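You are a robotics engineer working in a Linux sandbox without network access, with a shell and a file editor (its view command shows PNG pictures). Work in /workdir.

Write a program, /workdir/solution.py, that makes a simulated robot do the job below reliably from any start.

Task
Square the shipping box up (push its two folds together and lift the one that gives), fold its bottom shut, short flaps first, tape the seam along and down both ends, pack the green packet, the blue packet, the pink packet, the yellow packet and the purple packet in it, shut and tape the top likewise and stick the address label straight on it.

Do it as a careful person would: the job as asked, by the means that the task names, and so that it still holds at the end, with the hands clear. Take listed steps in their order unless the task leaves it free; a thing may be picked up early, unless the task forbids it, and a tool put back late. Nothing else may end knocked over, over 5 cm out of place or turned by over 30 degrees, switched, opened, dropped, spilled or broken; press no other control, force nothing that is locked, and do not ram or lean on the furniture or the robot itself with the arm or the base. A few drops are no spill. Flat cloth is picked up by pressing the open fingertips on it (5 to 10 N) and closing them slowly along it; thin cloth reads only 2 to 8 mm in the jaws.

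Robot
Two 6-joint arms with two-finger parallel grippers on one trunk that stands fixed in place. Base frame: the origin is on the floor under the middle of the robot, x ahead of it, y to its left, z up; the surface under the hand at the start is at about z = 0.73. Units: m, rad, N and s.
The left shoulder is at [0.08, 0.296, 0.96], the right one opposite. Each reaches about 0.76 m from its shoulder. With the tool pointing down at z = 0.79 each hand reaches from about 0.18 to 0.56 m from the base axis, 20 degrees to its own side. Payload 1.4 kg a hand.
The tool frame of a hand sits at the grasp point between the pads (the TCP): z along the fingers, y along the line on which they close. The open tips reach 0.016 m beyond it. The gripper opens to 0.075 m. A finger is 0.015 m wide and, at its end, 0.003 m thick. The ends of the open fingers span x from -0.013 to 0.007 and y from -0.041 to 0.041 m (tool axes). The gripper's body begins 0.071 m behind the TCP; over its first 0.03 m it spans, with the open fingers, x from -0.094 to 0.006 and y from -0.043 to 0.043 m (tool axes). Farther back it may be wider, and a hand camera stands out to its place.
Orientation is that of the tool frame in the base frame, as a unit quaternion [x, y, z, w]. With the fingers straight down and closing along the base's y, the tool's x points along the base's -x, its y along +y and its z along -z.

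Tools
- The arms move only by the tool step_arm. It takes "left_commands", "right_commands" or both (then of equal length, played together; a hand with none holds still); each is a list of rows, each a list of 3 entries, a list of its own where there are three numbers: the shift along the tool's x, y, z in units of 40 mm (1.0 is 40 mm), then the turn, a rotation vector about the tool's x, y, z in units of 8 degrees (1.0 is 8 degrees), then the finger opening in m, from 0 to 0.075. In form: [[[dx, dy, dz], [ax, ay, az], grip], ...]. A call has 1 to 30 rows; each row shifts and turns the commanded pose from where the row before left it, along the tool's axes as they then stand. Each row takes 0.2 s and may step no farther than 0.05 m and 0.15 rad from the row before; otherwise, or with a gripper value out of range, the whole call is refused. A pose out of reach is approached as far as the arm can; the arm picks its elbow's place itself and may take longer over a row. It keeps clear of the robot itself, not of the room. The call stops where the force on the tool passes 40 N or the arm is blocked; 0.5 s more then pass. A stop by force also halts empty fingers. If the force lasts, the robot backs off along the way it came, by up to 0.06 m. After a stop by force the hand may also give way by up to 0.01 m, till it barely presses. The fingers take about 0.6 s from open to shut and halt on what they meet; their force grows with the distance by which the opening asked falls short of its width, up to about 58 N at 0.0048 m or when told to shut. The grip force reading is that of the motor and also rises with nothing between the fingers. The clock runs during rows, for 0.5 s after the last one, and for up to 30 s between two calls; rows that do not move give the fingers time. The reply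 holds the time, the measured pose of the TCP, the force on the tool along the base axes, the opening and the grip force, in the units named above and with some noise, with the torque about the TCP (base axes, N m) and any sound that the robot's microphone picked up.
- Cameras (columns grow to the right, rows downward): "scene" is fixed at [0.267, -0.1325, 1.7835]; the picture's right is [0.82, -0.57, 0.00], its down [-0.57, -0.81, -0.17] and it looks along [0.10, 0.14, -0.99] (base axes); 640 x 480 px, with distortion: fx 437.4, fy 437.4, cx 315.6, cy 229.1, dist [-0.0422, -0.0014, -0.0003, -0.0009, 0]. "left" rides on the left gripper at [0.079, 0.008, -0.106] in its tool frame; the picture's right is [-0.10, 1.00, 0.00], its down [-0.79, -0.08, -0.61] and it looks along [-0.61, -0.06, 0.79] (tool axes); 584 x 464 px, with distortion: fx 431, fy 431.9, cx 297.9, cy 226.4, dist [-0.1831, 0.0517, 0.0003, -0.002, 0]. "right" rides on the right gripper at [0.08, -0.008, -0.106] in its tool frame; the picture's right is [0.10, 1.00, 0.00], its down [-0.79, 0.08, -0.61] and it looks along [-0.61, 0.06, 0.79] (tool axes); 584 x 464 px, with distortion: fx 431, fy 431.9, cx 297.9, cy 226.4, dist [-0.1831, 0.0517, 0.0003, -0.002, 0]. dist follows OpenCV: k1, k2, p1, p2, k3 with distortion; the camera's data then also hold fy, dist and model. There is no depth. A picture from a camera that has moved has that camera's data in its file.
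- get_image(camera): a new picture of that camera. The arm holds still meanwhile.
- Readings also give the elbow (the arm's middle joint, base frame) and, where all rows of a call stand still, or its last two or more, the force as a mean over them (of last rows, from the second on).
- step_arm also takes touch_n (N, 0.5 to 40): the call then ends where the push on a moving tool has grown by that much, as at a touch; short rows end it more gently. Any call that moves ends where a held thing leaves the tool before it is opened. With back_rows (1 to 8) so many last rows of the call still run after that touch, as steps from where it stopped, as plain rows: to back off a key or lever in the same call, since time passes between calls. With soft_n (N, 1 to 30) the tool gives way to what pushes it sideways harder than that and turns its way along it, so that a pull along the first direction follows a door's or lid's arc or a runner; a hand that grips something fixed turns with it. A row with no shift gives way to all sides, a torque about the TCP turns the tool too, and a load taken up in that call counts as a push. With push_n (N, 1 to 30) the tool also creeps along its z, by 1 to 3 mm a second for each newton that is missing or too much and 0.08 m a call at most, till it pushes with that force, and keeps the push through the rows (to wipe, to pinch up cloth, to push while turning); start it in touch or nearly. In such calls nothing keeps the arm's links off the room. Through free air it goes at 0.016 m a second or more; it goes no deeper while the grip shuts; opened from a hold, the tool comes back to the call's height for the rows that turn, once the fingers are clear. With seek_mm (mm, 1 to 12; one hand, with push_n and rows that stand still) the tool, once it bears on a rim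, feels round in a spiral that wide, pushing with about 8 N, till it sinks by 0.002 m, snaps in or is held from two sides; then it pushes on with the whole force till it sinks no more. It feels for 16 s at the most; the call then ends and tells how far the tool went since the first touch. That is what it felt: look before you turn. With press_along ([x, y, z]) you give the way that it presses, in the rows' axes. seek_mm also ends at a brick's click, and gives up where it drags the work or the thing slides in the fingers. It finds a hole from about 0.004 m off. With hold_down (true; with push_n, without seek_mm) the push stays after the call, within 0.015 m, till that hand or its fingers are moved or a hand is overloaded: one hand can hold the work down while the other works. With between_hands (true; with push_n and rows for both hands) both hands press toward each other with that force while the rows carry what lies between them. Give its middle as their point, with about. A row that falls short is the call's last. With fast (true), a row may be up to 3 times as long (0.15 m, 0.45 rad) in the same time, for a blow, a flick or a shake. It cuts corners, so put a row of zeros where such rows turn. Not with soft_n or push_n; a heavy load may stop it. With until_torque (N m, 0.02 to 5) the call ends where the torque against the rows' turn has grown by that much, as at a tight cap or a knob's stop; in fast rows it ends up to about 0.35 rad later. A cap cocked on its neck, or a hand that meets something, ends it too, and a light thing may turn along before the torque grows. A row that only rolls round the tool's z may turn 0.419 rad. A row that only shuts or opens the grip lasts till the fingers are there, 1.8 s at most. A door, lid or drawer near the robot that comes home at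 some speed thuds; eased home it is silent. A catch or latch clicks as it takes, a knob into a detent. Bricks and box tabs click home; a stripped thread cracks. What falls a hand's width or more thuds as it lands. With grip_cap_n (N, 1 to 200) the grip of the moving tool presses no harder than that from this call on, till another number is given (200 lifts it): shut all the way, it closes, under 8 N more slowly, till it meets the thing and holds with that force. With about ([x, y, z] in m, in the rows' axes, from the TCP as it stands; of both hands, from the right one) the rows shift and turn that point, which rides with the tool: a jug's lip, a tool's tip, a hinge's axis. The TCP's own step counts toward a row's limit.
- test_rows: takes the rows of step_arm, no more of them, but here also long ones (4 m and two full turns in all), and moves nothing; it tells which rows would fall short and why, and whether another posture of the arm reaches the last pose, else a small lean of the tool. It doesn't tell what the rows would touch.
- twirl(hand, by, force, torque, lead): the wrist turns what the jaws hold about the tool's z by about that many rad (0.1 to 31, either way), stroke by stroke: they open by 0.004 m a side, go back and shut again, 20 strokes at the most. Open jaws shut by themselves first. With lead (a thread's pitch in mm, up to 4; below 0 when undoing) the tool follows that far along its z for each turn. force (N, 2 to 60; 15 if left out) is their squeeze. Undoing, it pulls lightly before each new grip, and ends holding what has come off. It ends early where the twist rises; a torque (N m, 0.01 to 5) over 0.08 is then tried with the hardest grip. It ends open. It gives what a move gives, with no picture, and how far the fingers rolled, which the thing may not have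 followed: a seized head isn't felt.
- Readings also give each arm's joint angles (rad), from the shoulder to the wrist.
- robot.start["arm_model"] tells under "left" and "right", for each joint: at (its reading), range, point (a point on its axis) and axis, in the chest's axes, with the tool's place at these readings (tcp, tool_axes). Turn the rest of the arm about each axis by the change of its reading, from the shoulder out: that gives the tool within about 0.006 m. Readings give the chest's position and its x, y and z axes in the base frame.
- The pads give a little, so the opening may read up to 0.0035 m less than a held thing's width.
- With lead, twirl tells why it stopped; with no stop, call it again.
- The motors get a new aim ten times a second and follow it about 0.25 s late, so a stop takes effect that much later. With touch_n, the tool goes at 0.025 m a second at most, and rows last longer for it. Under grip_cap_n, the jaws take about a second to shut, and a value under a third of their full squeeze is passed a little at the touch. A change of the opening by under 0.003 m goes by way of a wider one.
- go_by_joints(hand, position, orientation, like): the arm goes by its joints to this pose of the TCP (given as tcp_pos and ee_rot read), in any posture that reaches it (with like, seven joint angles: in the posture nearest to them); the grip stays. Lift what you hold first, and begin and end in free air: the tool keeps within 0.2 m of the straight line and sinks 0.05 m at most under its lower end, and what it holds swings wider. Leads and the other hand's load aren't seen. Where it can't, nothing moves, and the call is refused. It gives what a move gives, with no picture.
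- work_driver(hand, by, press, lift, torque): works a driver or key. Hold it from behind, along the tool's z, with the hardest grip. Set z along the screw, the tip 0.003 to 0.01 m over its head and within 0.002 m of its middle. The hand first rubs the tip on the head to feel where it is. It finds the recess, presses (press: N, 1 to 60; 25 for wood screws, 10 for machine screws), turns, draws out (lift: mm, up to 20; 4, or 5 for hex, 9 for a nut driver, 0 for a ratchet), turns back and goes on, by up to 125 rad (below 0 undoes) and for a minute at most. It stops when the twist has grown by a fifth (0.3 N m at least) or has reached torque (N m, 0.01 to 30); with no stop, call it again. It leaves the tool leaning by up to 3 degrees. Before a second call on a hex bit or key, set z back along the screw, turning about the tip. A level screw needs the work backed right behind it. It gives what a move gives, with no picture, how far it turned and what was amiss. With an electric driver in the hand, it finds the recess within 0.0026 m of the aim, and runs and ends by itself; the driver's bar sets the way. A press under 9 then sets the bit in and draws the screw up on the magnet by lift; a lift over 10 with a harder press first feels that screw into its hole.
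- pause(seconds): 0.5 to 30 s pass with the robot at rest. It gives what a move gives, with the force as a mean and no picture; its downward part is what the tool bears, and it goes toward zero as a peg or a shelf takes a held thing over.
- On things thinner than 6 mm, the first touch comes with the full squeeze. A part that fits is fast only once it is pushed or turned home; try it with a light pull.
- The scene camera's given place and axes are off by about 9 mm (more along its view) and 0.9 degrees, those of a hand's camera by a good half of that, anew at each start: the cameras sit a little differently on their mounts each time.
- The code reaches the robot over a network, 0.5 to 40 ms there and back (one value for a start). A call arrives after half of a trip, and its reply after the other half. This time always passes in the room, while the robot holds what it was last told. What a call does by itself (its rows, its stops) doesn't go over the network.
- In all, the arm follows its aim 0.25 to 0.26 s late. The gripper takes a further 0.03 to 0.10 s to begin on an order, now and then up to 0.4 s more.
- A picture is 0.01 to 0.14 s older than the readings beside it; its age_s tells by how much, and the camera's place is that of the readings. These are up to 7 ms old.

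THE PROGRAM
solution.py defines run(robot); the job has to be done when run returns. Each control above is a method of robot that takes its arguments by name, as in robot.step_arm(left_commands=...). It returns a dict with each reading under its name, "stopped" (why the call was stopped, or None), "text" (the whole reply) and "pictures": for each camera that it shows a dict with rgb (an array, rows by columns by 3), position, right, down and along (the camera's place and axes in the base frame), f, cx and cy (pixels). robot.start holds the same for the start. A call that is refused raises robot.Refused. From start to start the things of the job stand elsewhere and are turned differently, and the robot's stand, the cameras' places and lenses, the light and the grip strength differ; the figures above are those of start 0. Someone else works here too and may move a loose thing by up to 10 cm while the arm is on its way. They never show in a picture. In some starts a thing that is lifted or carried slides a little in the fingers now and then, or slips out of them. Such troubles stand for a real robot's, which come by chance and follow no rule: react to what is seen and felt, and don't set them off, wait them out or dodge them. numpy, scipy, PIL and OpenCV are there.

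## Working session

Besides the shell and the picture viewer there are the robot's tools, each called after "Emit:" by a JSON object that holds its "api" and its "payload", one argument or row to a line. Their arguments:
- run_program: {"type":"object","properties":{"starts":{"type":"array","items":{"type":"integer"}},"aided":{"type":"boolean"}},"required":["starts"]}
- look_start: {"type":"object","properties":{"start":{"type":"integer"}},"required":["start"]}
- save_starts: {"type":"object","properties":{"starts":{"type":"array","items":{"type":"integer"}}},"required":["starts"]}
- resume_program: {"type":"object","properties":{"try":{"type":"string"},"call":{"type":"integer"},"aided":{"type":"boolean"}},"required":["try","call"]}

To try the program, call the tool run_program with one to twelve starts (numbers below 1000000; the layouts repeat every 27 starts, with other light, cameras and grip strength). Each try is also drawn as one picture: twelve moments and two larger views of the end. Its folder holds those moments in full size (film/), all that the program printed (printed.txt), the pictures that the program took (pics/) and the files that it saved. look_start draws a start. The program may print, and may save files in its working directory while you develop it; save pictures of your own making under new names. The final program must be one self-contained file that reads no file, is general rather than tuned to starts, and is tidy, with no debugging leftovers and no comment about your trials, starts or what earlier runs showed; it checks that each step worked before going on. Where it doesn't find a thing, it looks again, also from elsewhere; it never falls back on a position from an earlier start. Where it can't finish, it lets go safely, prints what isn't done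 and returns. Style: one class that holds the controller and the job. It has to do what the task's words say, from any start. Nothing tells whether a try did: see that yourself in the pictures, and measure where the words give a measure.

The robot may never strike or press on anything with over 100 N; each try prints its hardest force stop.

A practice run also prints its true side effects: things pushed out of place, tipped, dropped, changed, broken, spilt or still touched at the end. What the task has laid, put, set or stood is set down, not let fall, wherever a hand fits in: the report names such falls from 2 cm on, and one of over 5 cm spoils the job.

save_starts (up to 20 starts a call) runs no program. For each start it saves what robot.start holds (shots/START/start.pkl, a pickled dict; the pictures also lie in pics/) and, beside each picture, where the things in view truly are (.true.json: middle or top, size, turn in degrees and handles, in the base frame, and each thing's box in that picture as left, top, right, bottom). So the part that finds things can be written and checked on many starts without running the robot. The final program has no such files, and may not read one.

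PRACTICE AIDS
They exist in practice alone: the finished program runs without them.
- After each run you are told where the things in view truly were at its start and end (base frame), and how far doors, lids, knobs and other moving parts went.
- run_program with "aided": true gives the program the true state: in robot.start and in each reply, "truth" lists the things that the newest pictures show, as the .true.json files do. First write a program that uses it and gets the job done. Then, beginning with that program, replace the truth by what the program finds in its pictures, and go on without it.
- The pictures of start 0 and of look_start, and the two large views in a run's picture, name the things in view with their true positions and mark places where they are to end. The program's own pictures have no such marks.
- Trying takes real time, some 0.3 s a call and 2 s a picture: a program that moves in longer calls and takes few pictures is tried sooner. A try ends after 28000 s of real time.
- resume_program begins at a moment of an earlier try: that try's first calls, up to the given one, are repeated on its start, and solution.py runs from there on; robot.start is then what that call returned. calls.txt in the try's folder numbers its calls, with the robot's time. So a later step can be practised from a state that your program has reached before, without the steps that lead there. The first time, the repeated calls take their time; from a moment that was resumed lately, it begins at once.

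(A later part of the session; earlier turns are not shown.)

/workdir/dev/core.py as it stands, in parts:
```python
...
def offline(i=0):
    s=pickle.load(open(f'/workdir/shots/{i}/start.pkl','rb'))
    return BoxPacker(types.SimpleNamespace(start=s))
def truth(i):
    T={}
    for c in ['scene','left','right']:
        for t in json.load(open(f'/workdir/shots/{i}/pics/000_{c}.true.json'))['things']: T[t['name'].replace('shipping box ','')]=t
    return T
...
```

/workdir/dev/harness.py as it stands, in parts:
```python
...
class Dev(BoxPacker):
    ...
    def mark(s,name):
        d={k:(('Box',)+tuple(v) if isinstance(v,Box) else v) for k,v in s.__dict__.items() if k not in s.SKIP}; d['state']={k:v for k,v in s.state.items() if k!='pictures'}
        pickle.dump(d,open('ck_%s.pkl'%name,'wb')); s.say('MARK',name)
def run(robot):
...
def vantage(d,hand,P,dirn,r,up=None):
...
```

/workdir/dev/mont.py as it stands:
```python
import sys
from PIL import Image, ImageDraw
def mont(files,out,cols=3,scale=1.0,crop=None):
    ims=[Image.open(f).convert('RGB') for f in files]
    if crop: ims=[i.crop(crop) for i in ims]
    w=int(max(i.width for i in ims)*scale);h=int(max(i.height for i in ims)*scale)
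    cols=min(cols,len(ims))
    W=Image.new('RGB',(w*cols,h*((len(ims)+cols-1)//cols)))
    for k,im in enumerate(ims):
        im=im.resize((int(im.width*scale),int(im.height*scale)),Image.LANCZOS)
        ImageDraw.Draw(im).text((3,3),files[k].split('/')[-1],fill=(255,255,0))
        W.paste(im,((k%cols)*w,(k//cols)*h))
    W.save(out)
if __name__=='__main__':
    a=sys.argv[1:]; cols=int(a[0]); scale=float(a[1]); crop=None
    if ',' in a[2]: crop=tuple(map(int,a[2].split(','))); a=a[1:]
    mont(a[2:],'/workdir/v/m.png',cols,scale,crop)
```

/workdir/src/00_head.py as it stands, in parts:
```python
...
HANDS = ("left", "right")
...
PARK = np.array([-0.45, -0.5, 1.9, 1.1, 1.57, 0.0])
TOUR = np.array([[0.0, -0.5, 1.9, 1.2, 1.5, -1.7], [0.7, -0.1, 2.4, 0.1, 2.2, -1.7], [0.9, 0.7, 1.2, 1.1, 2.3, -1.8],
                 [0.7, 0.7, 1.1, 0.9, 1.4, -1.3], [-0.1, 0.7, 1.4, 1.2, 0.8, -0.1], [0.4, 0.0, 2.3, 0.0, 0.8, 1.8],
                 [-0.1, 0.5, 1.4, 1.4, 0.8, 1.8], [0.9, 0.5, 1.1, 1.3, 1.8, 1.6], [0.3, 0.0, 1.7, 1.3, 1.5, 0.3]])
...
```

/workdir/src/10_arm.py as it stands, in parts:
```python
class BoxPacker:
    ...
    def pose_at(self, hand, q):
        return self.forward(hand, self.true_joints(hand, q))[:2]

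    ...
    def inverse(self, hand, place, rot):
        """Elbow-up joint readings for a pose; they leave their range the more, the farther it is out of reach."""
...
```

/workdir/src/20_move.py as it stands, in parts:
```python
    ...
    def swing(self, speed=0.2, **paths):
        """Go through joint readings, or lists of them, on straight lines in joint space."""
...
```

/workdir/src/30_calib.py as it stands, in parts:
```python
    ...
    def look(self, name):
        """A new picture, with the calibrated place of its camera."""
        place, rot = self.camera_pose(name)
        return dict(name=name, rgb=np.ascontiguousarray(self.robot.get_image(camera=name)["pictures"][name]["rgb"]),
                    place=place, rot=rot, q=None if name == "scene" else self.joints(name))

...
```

View /workdir/v/m.png

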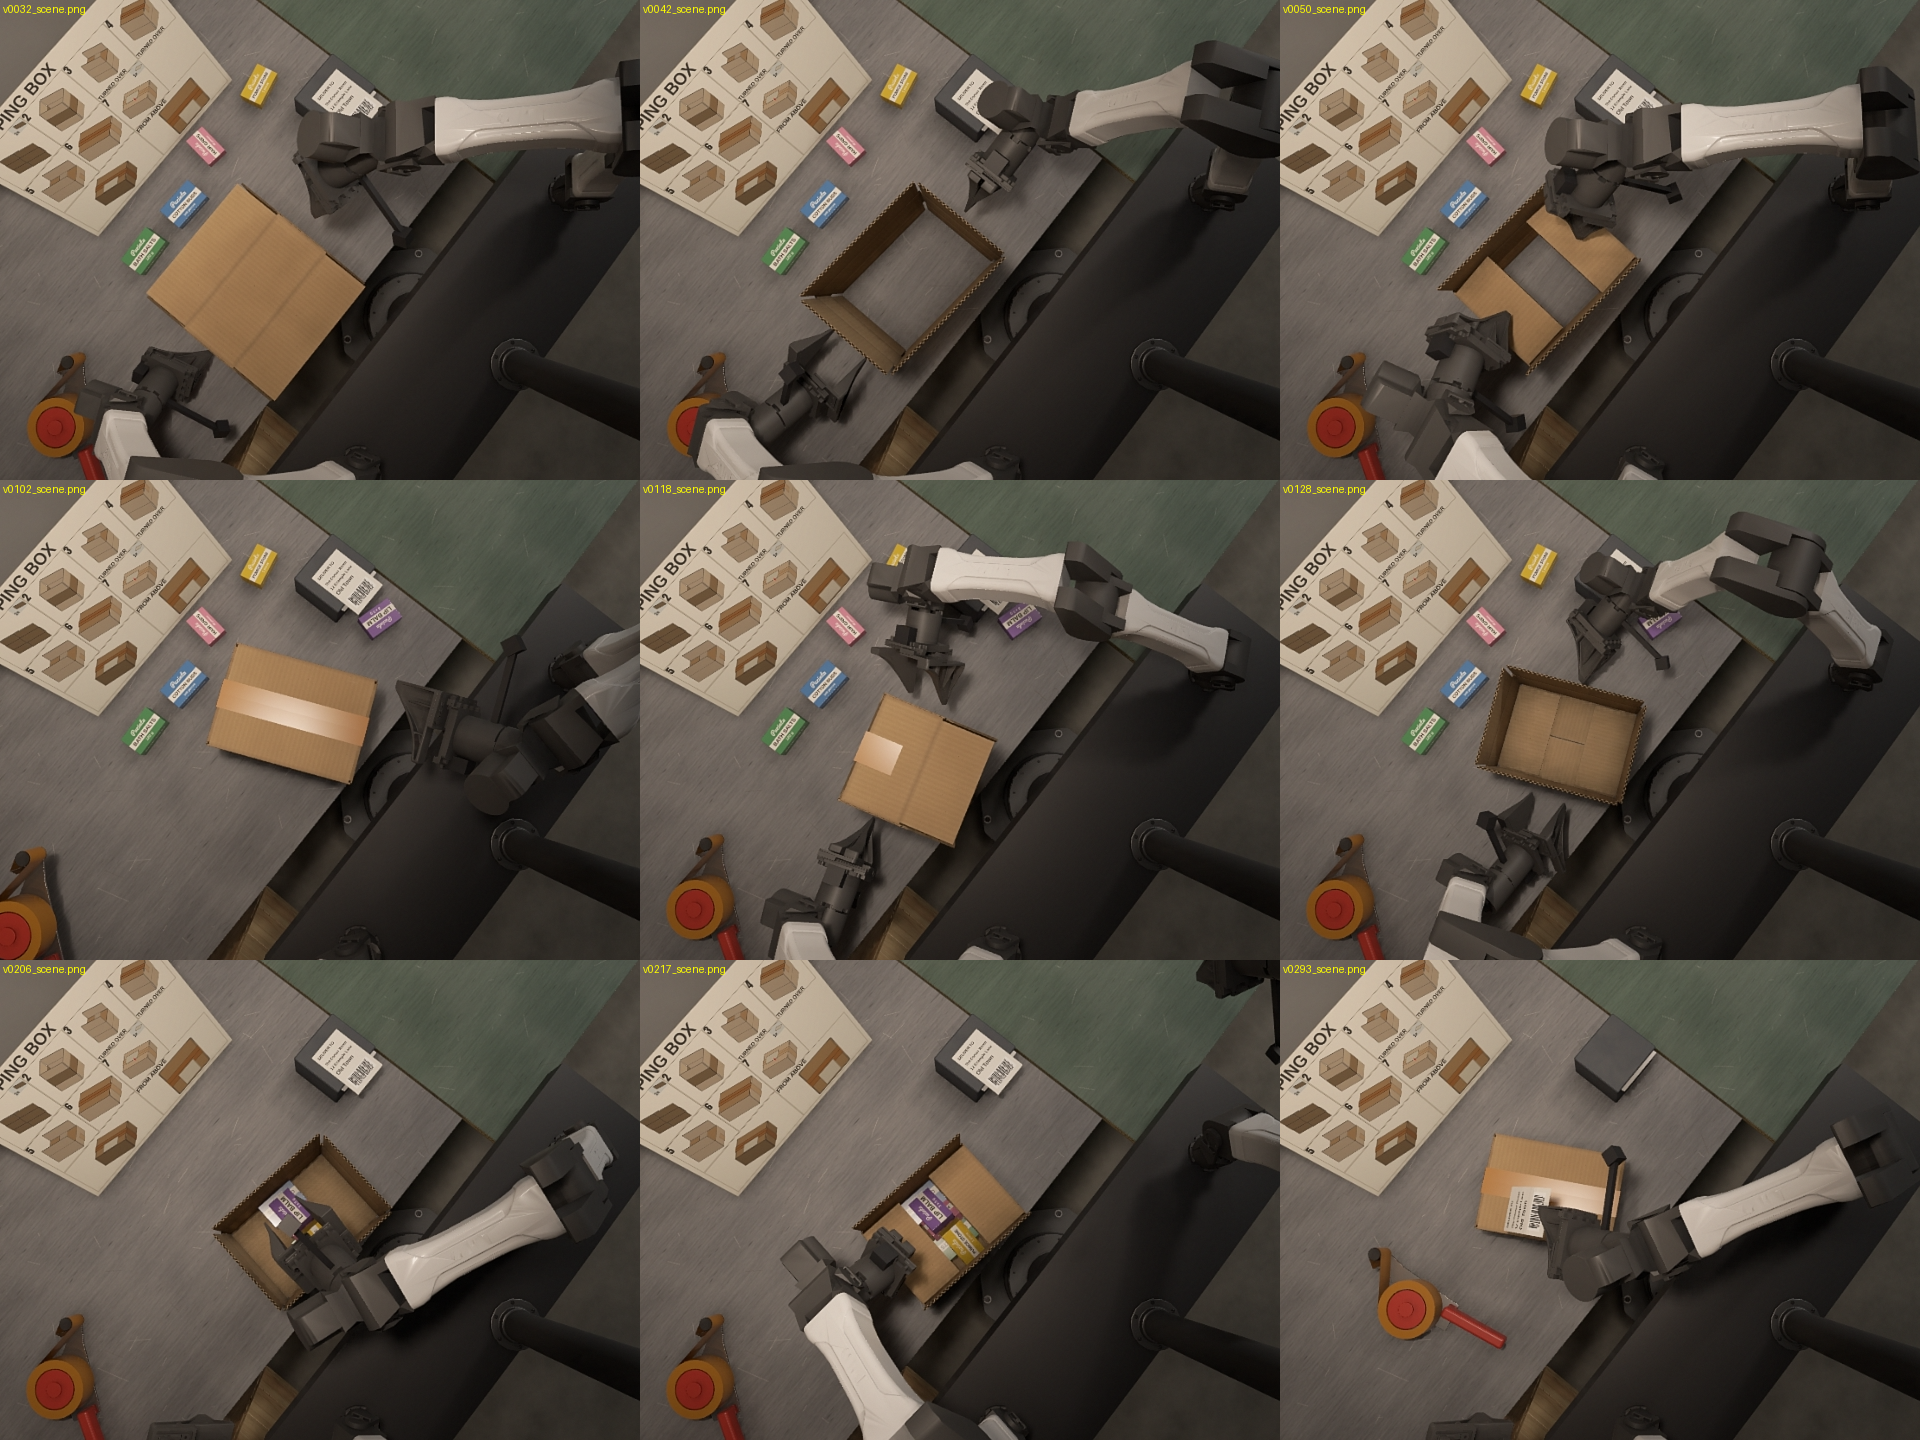

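```bash
cd /workdir; python3 dev/mont.py 6 0.5 $(for i in $(seq 0 26); do echo shots/$i/pics/000_scene.png; done)
```

```text
(no output)
```

View /workdir/v/m.png

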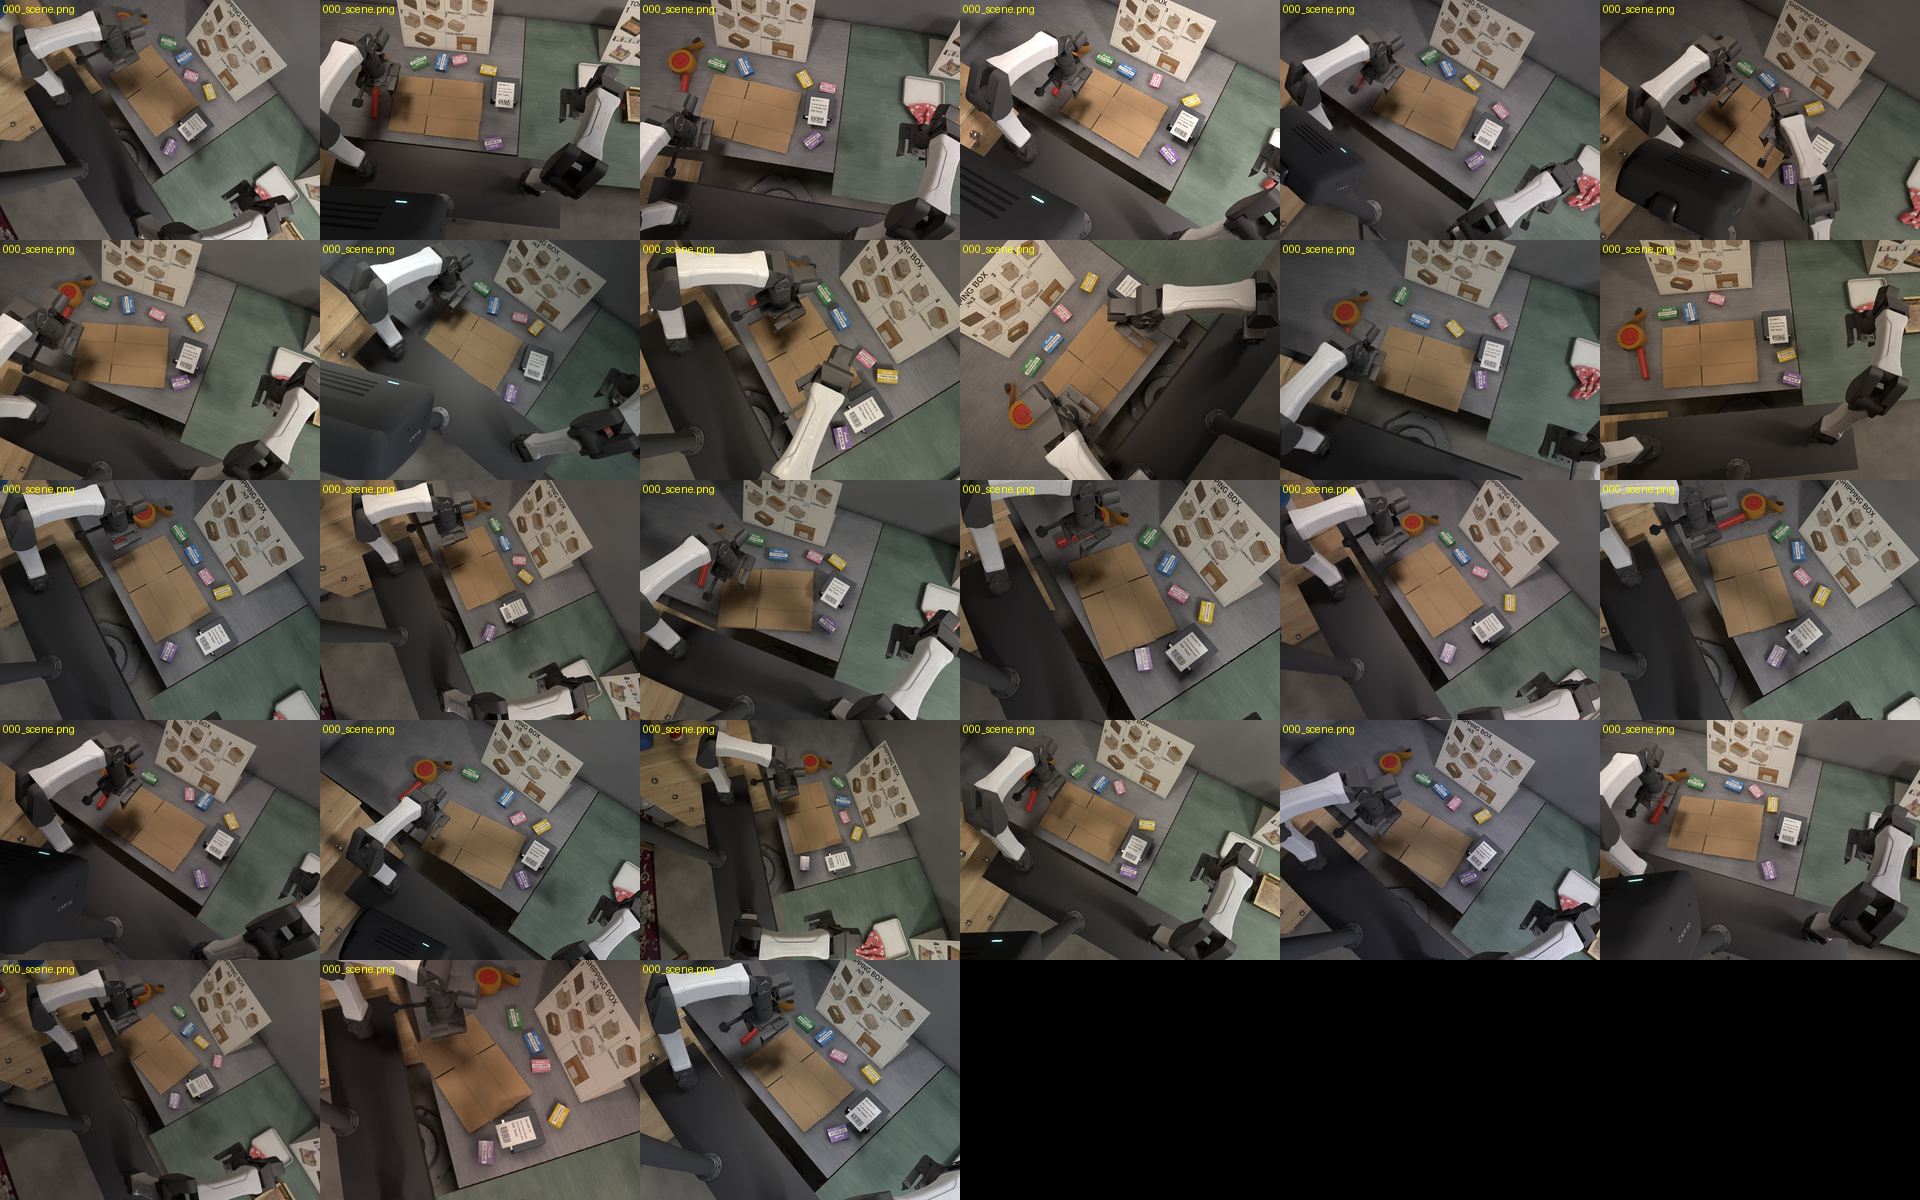

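```bash
cd /workdir; cat > dev/e30.py <<'E'
def main(d):
    import time
    d.swing(left=PARK, right=PARK)
    views = [d.look("scene")]
    for hand in HANDS:
        for q in TOUR - np.eye(6)[0] * (0.3 if hand == "left" else 0.0):
            d.swing(**{hand: q})
            views.append(d.look(hand))
        d.swing(**{hand: PARK})
    d.mark('toured')
    print('clock',d.state['clock'])
E
python3 dev/mk.py dev/e30.py; python3 dev/mont.py 5 0.6 runs/006_start2/v*.png
```

```text
(no output)
```

View /workdir/v/m.png

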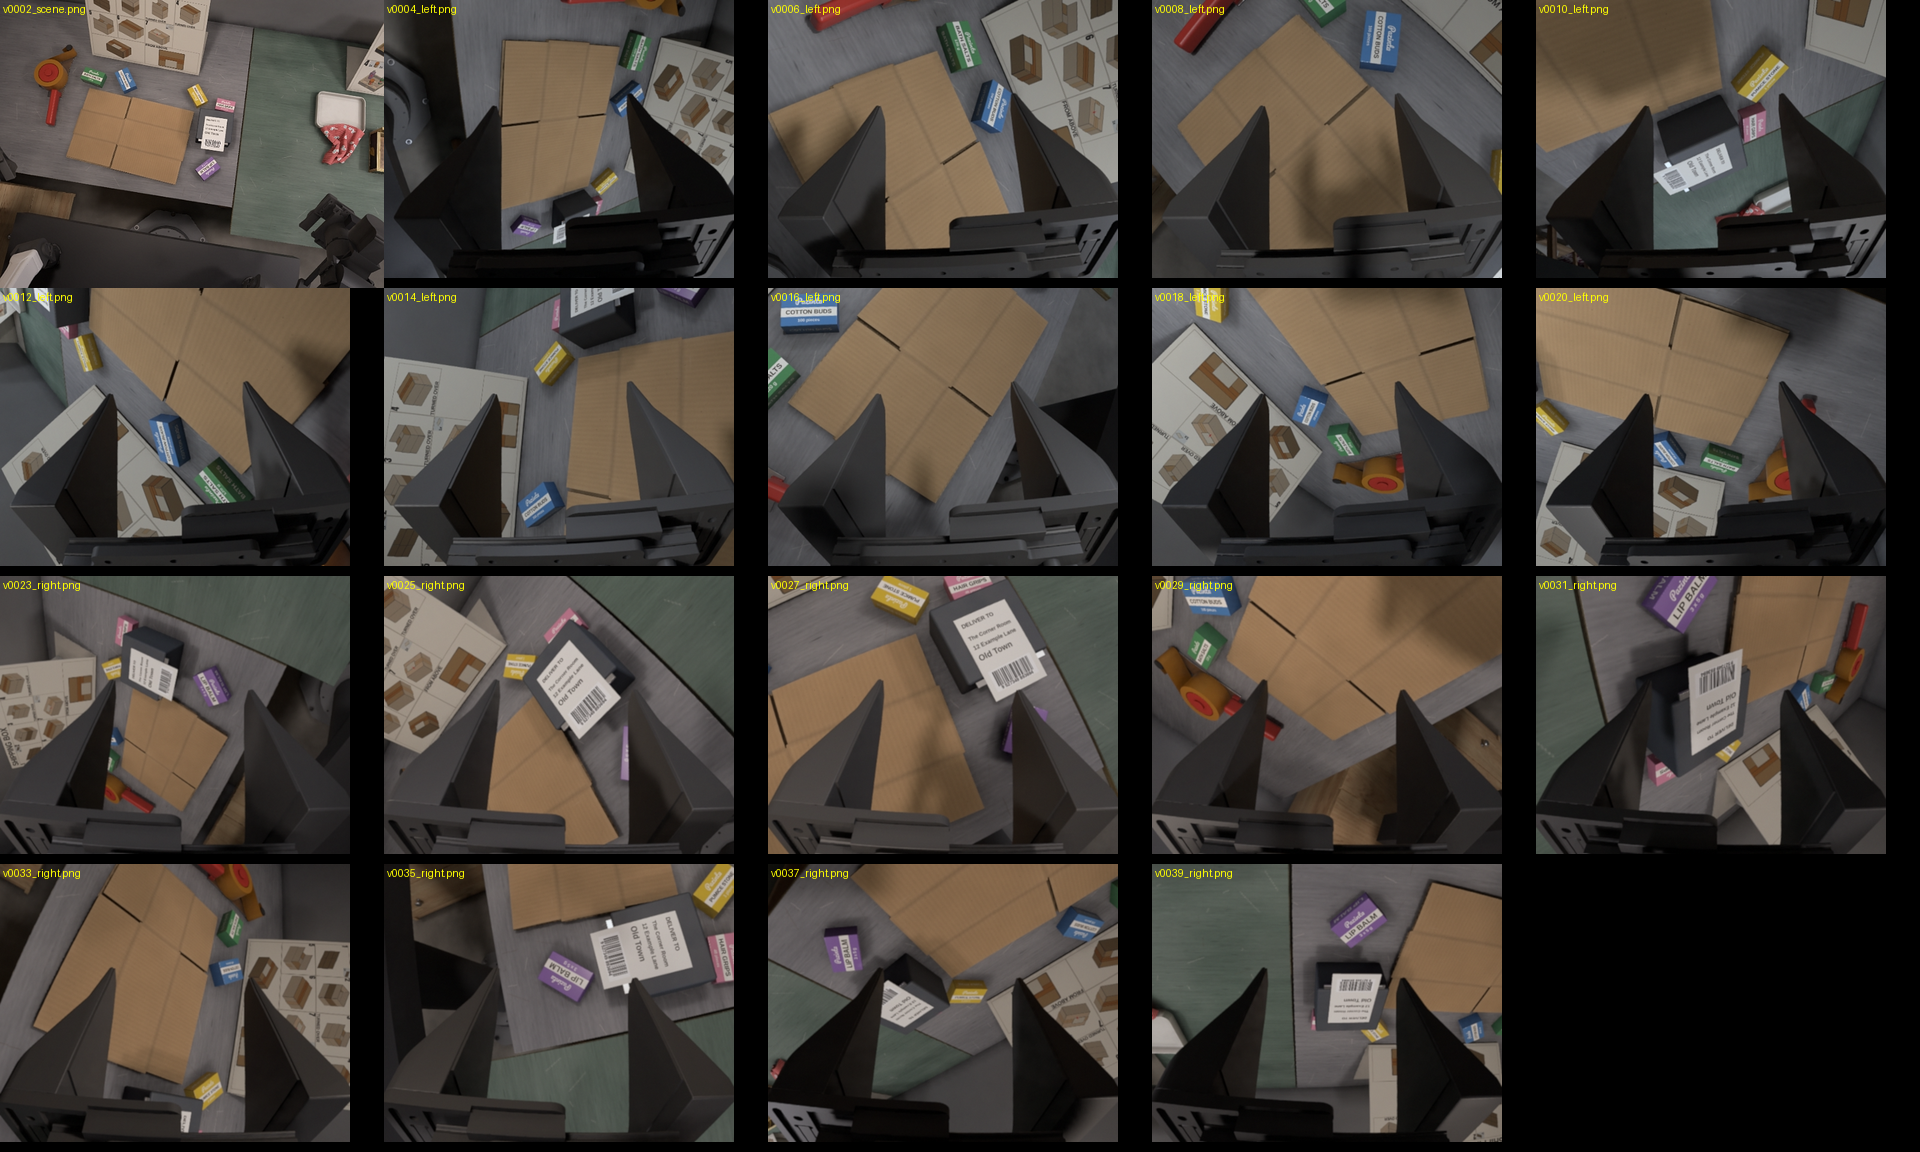

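```bash
cd /workdir; cat > dev/t_g.py <<'E'
exec(open('/workdir/dev/core.py').read())
exec(open('/workdir/dev/harness.py').read().split('def run(robot)')[1].split('def true_blocks')[0].split('\n',9)[-1])
for i in range(27):
    T=truth(i); g=T.get('red tape gun'); b=T['shipping box']; print(i,g and (g['centre'],g['yaw']),b['centre'],b['yaw'])
b=offline(0)
print(b.pose_at('left',PARK)[0],b.pose_at('right',PARK)[0])
for P,dr,r in (([0.46,0.44,0.76],[0.3,0,-1],0.36),([0.46,0.44,0.76],[0.1,0,-1],0.36),([0.46,0.44,0.76],[0.5,0,-1],0.38),([0.46,0.44,0.76],[0.3,0.3,-1],0.38)):
    v=vantage(b,'left',np.array(P),np.array(dr),r)
    print(v and (v[0],b.inverse('left',*v)))
E
python3 dev/t_g.py
```

```text
Traceback (most recent call last):
  File "/workdir/dev/t_g.py", line 2, in <module>
    exec(open('/workdir/dev/harness.py').read().split('def run(robot)')[1].split('def true_blocks')[0].split('\n',9)[-1])
    ~~~~^^^^^^^^^^^^^^^^^^^^^^^^^^^^^^^^^^^^^^^^^^^^^^^^^^^^^^^^^^^^^^^^^^^^^^^^^^^^^^^^^^^^^^^^^^^^^^^^^^^^^^^^^^^^^^^^^
  File "<string>", line 1
    d.mark('end'); pickle.dump(d.records,open('rec.pkl','wb'))
IndentationError: unexpected indent
```

```bash
cd /workdir; sed -i "2s/.*/exec('def vantage'+open('\/workdir\/dev\/harness.py').read().split('def vantage')[1].split('def true_blocks')[0])/" dev/t_g.py; python3 dev/t_g.py
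```

```text
0 None [0.424, 0.229, 0.732] -87.0
1 ([0.424, 0.409, 0.759], 10.0) [0.365, 0.185, 0.732] -90.0
2 None [0.492, 0.249, 0.732] -95.0
3 None [0.415, 0.235, 0.732] -90.0
4 None [0.439, 0.21, 0.732] -80.0
5 None [0.365, 0.284, 0.732] -92.0
6 None [0.383, 0.223, 0.732] -73.0
7 None [0.285, 0.19, 0.732] -83.0
8 None [0.415, 0.185, 0.732] -90.0
9 None [0.415, 0.185, 0.732] -90.0
10 None [0.448, 0.154, 0.732] -89.0
11 ([0.474, 0.409, 0.759], 10.0) [0.415, 0.185, 0.732] -90.0
12 ([0.524, 0.409, 0.759], 10.0) [0.465, 0.185, 0.732] -90.0
13 None [0.415, 0.285, 0.732] -90.0
14 None [0.354, 0.183, 0.732] -72.0
15 None [0.42, 0.202, 0.732] -99.0
16 None [0.415, 0.235, 0.732] -90.0
17 None [0.467, 0.214, 0.732] -103.0
18 None [0.415, 0.235, 0.732] -90.0
19 None [0.413, 0.243, 0.732] -82.0
20 None [0.465, 0.235, 0.732] -90.0
21 ([0.41, 0.532, 0.759], 15.0) [0.371, 0.285, 0.732] -90.0
22 None [0.411, 0.156, 0.732] -83.0
23 ([0.471, 0.47, 0.759], -2.0) [0.378, 0.262, 0.732] -83.0
24 None [0.421, 0.274, 0.732] -79.0
25 None [0.364, 0.192, 0.732] -74.0
26 None [0.415, 0.185, 0.732] -90.0
[0.2684 0.4005 1.0703] [ 0.2684 -0.4007  1.0703]
(array([0.3952, 0.442 , 0.9775]), array([-0.0184,  0.09  ,  2.0042,  0.7228,  2.2286, -1.4984]))
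(array([0.4379, 0.442 , 0.9859]), array([-0.0153,  0.3583,  1.609 ,  1.043 ,  2.2325, -1.4948]))
(array([0.3495, 0.4421, 0.9808]), array([-0.0411, -0.0371,  2.0818,  0.7838,  2.197 , -1.1984]))
(array([0.3922, 0.3737, 0.988 ]), array([ 0.2731,  0.2469,  1.9397,  0.9532,  2.5623, -1.1397]))
```

```bash
cd /workdir; cat > dev/e30.py <<'E'
def main(d):
    d.swing(left=PARK, right=PARK)
    views = [d.look("scene")]
    for hand in HANDS:
        qs=TOUR - np.eye(6)[0] * (0.3 if hand == "left" else 0.0)
        if hand=='left': qs=np.vstack([[-0.02, 0.2, 1.8, 0.9, 2.2, -1.5],qs])
        for q in qs:
            d.swing(**{hand: q})
            views.append(d.look(hand))
        d.swing(**{hand: PARK})
    d.look('scene')
    d.mark('toured')
    print('clock',d.state['clock'])
E
python3 dev/mk.py dev/e30.py
```

```text
(no output)
```

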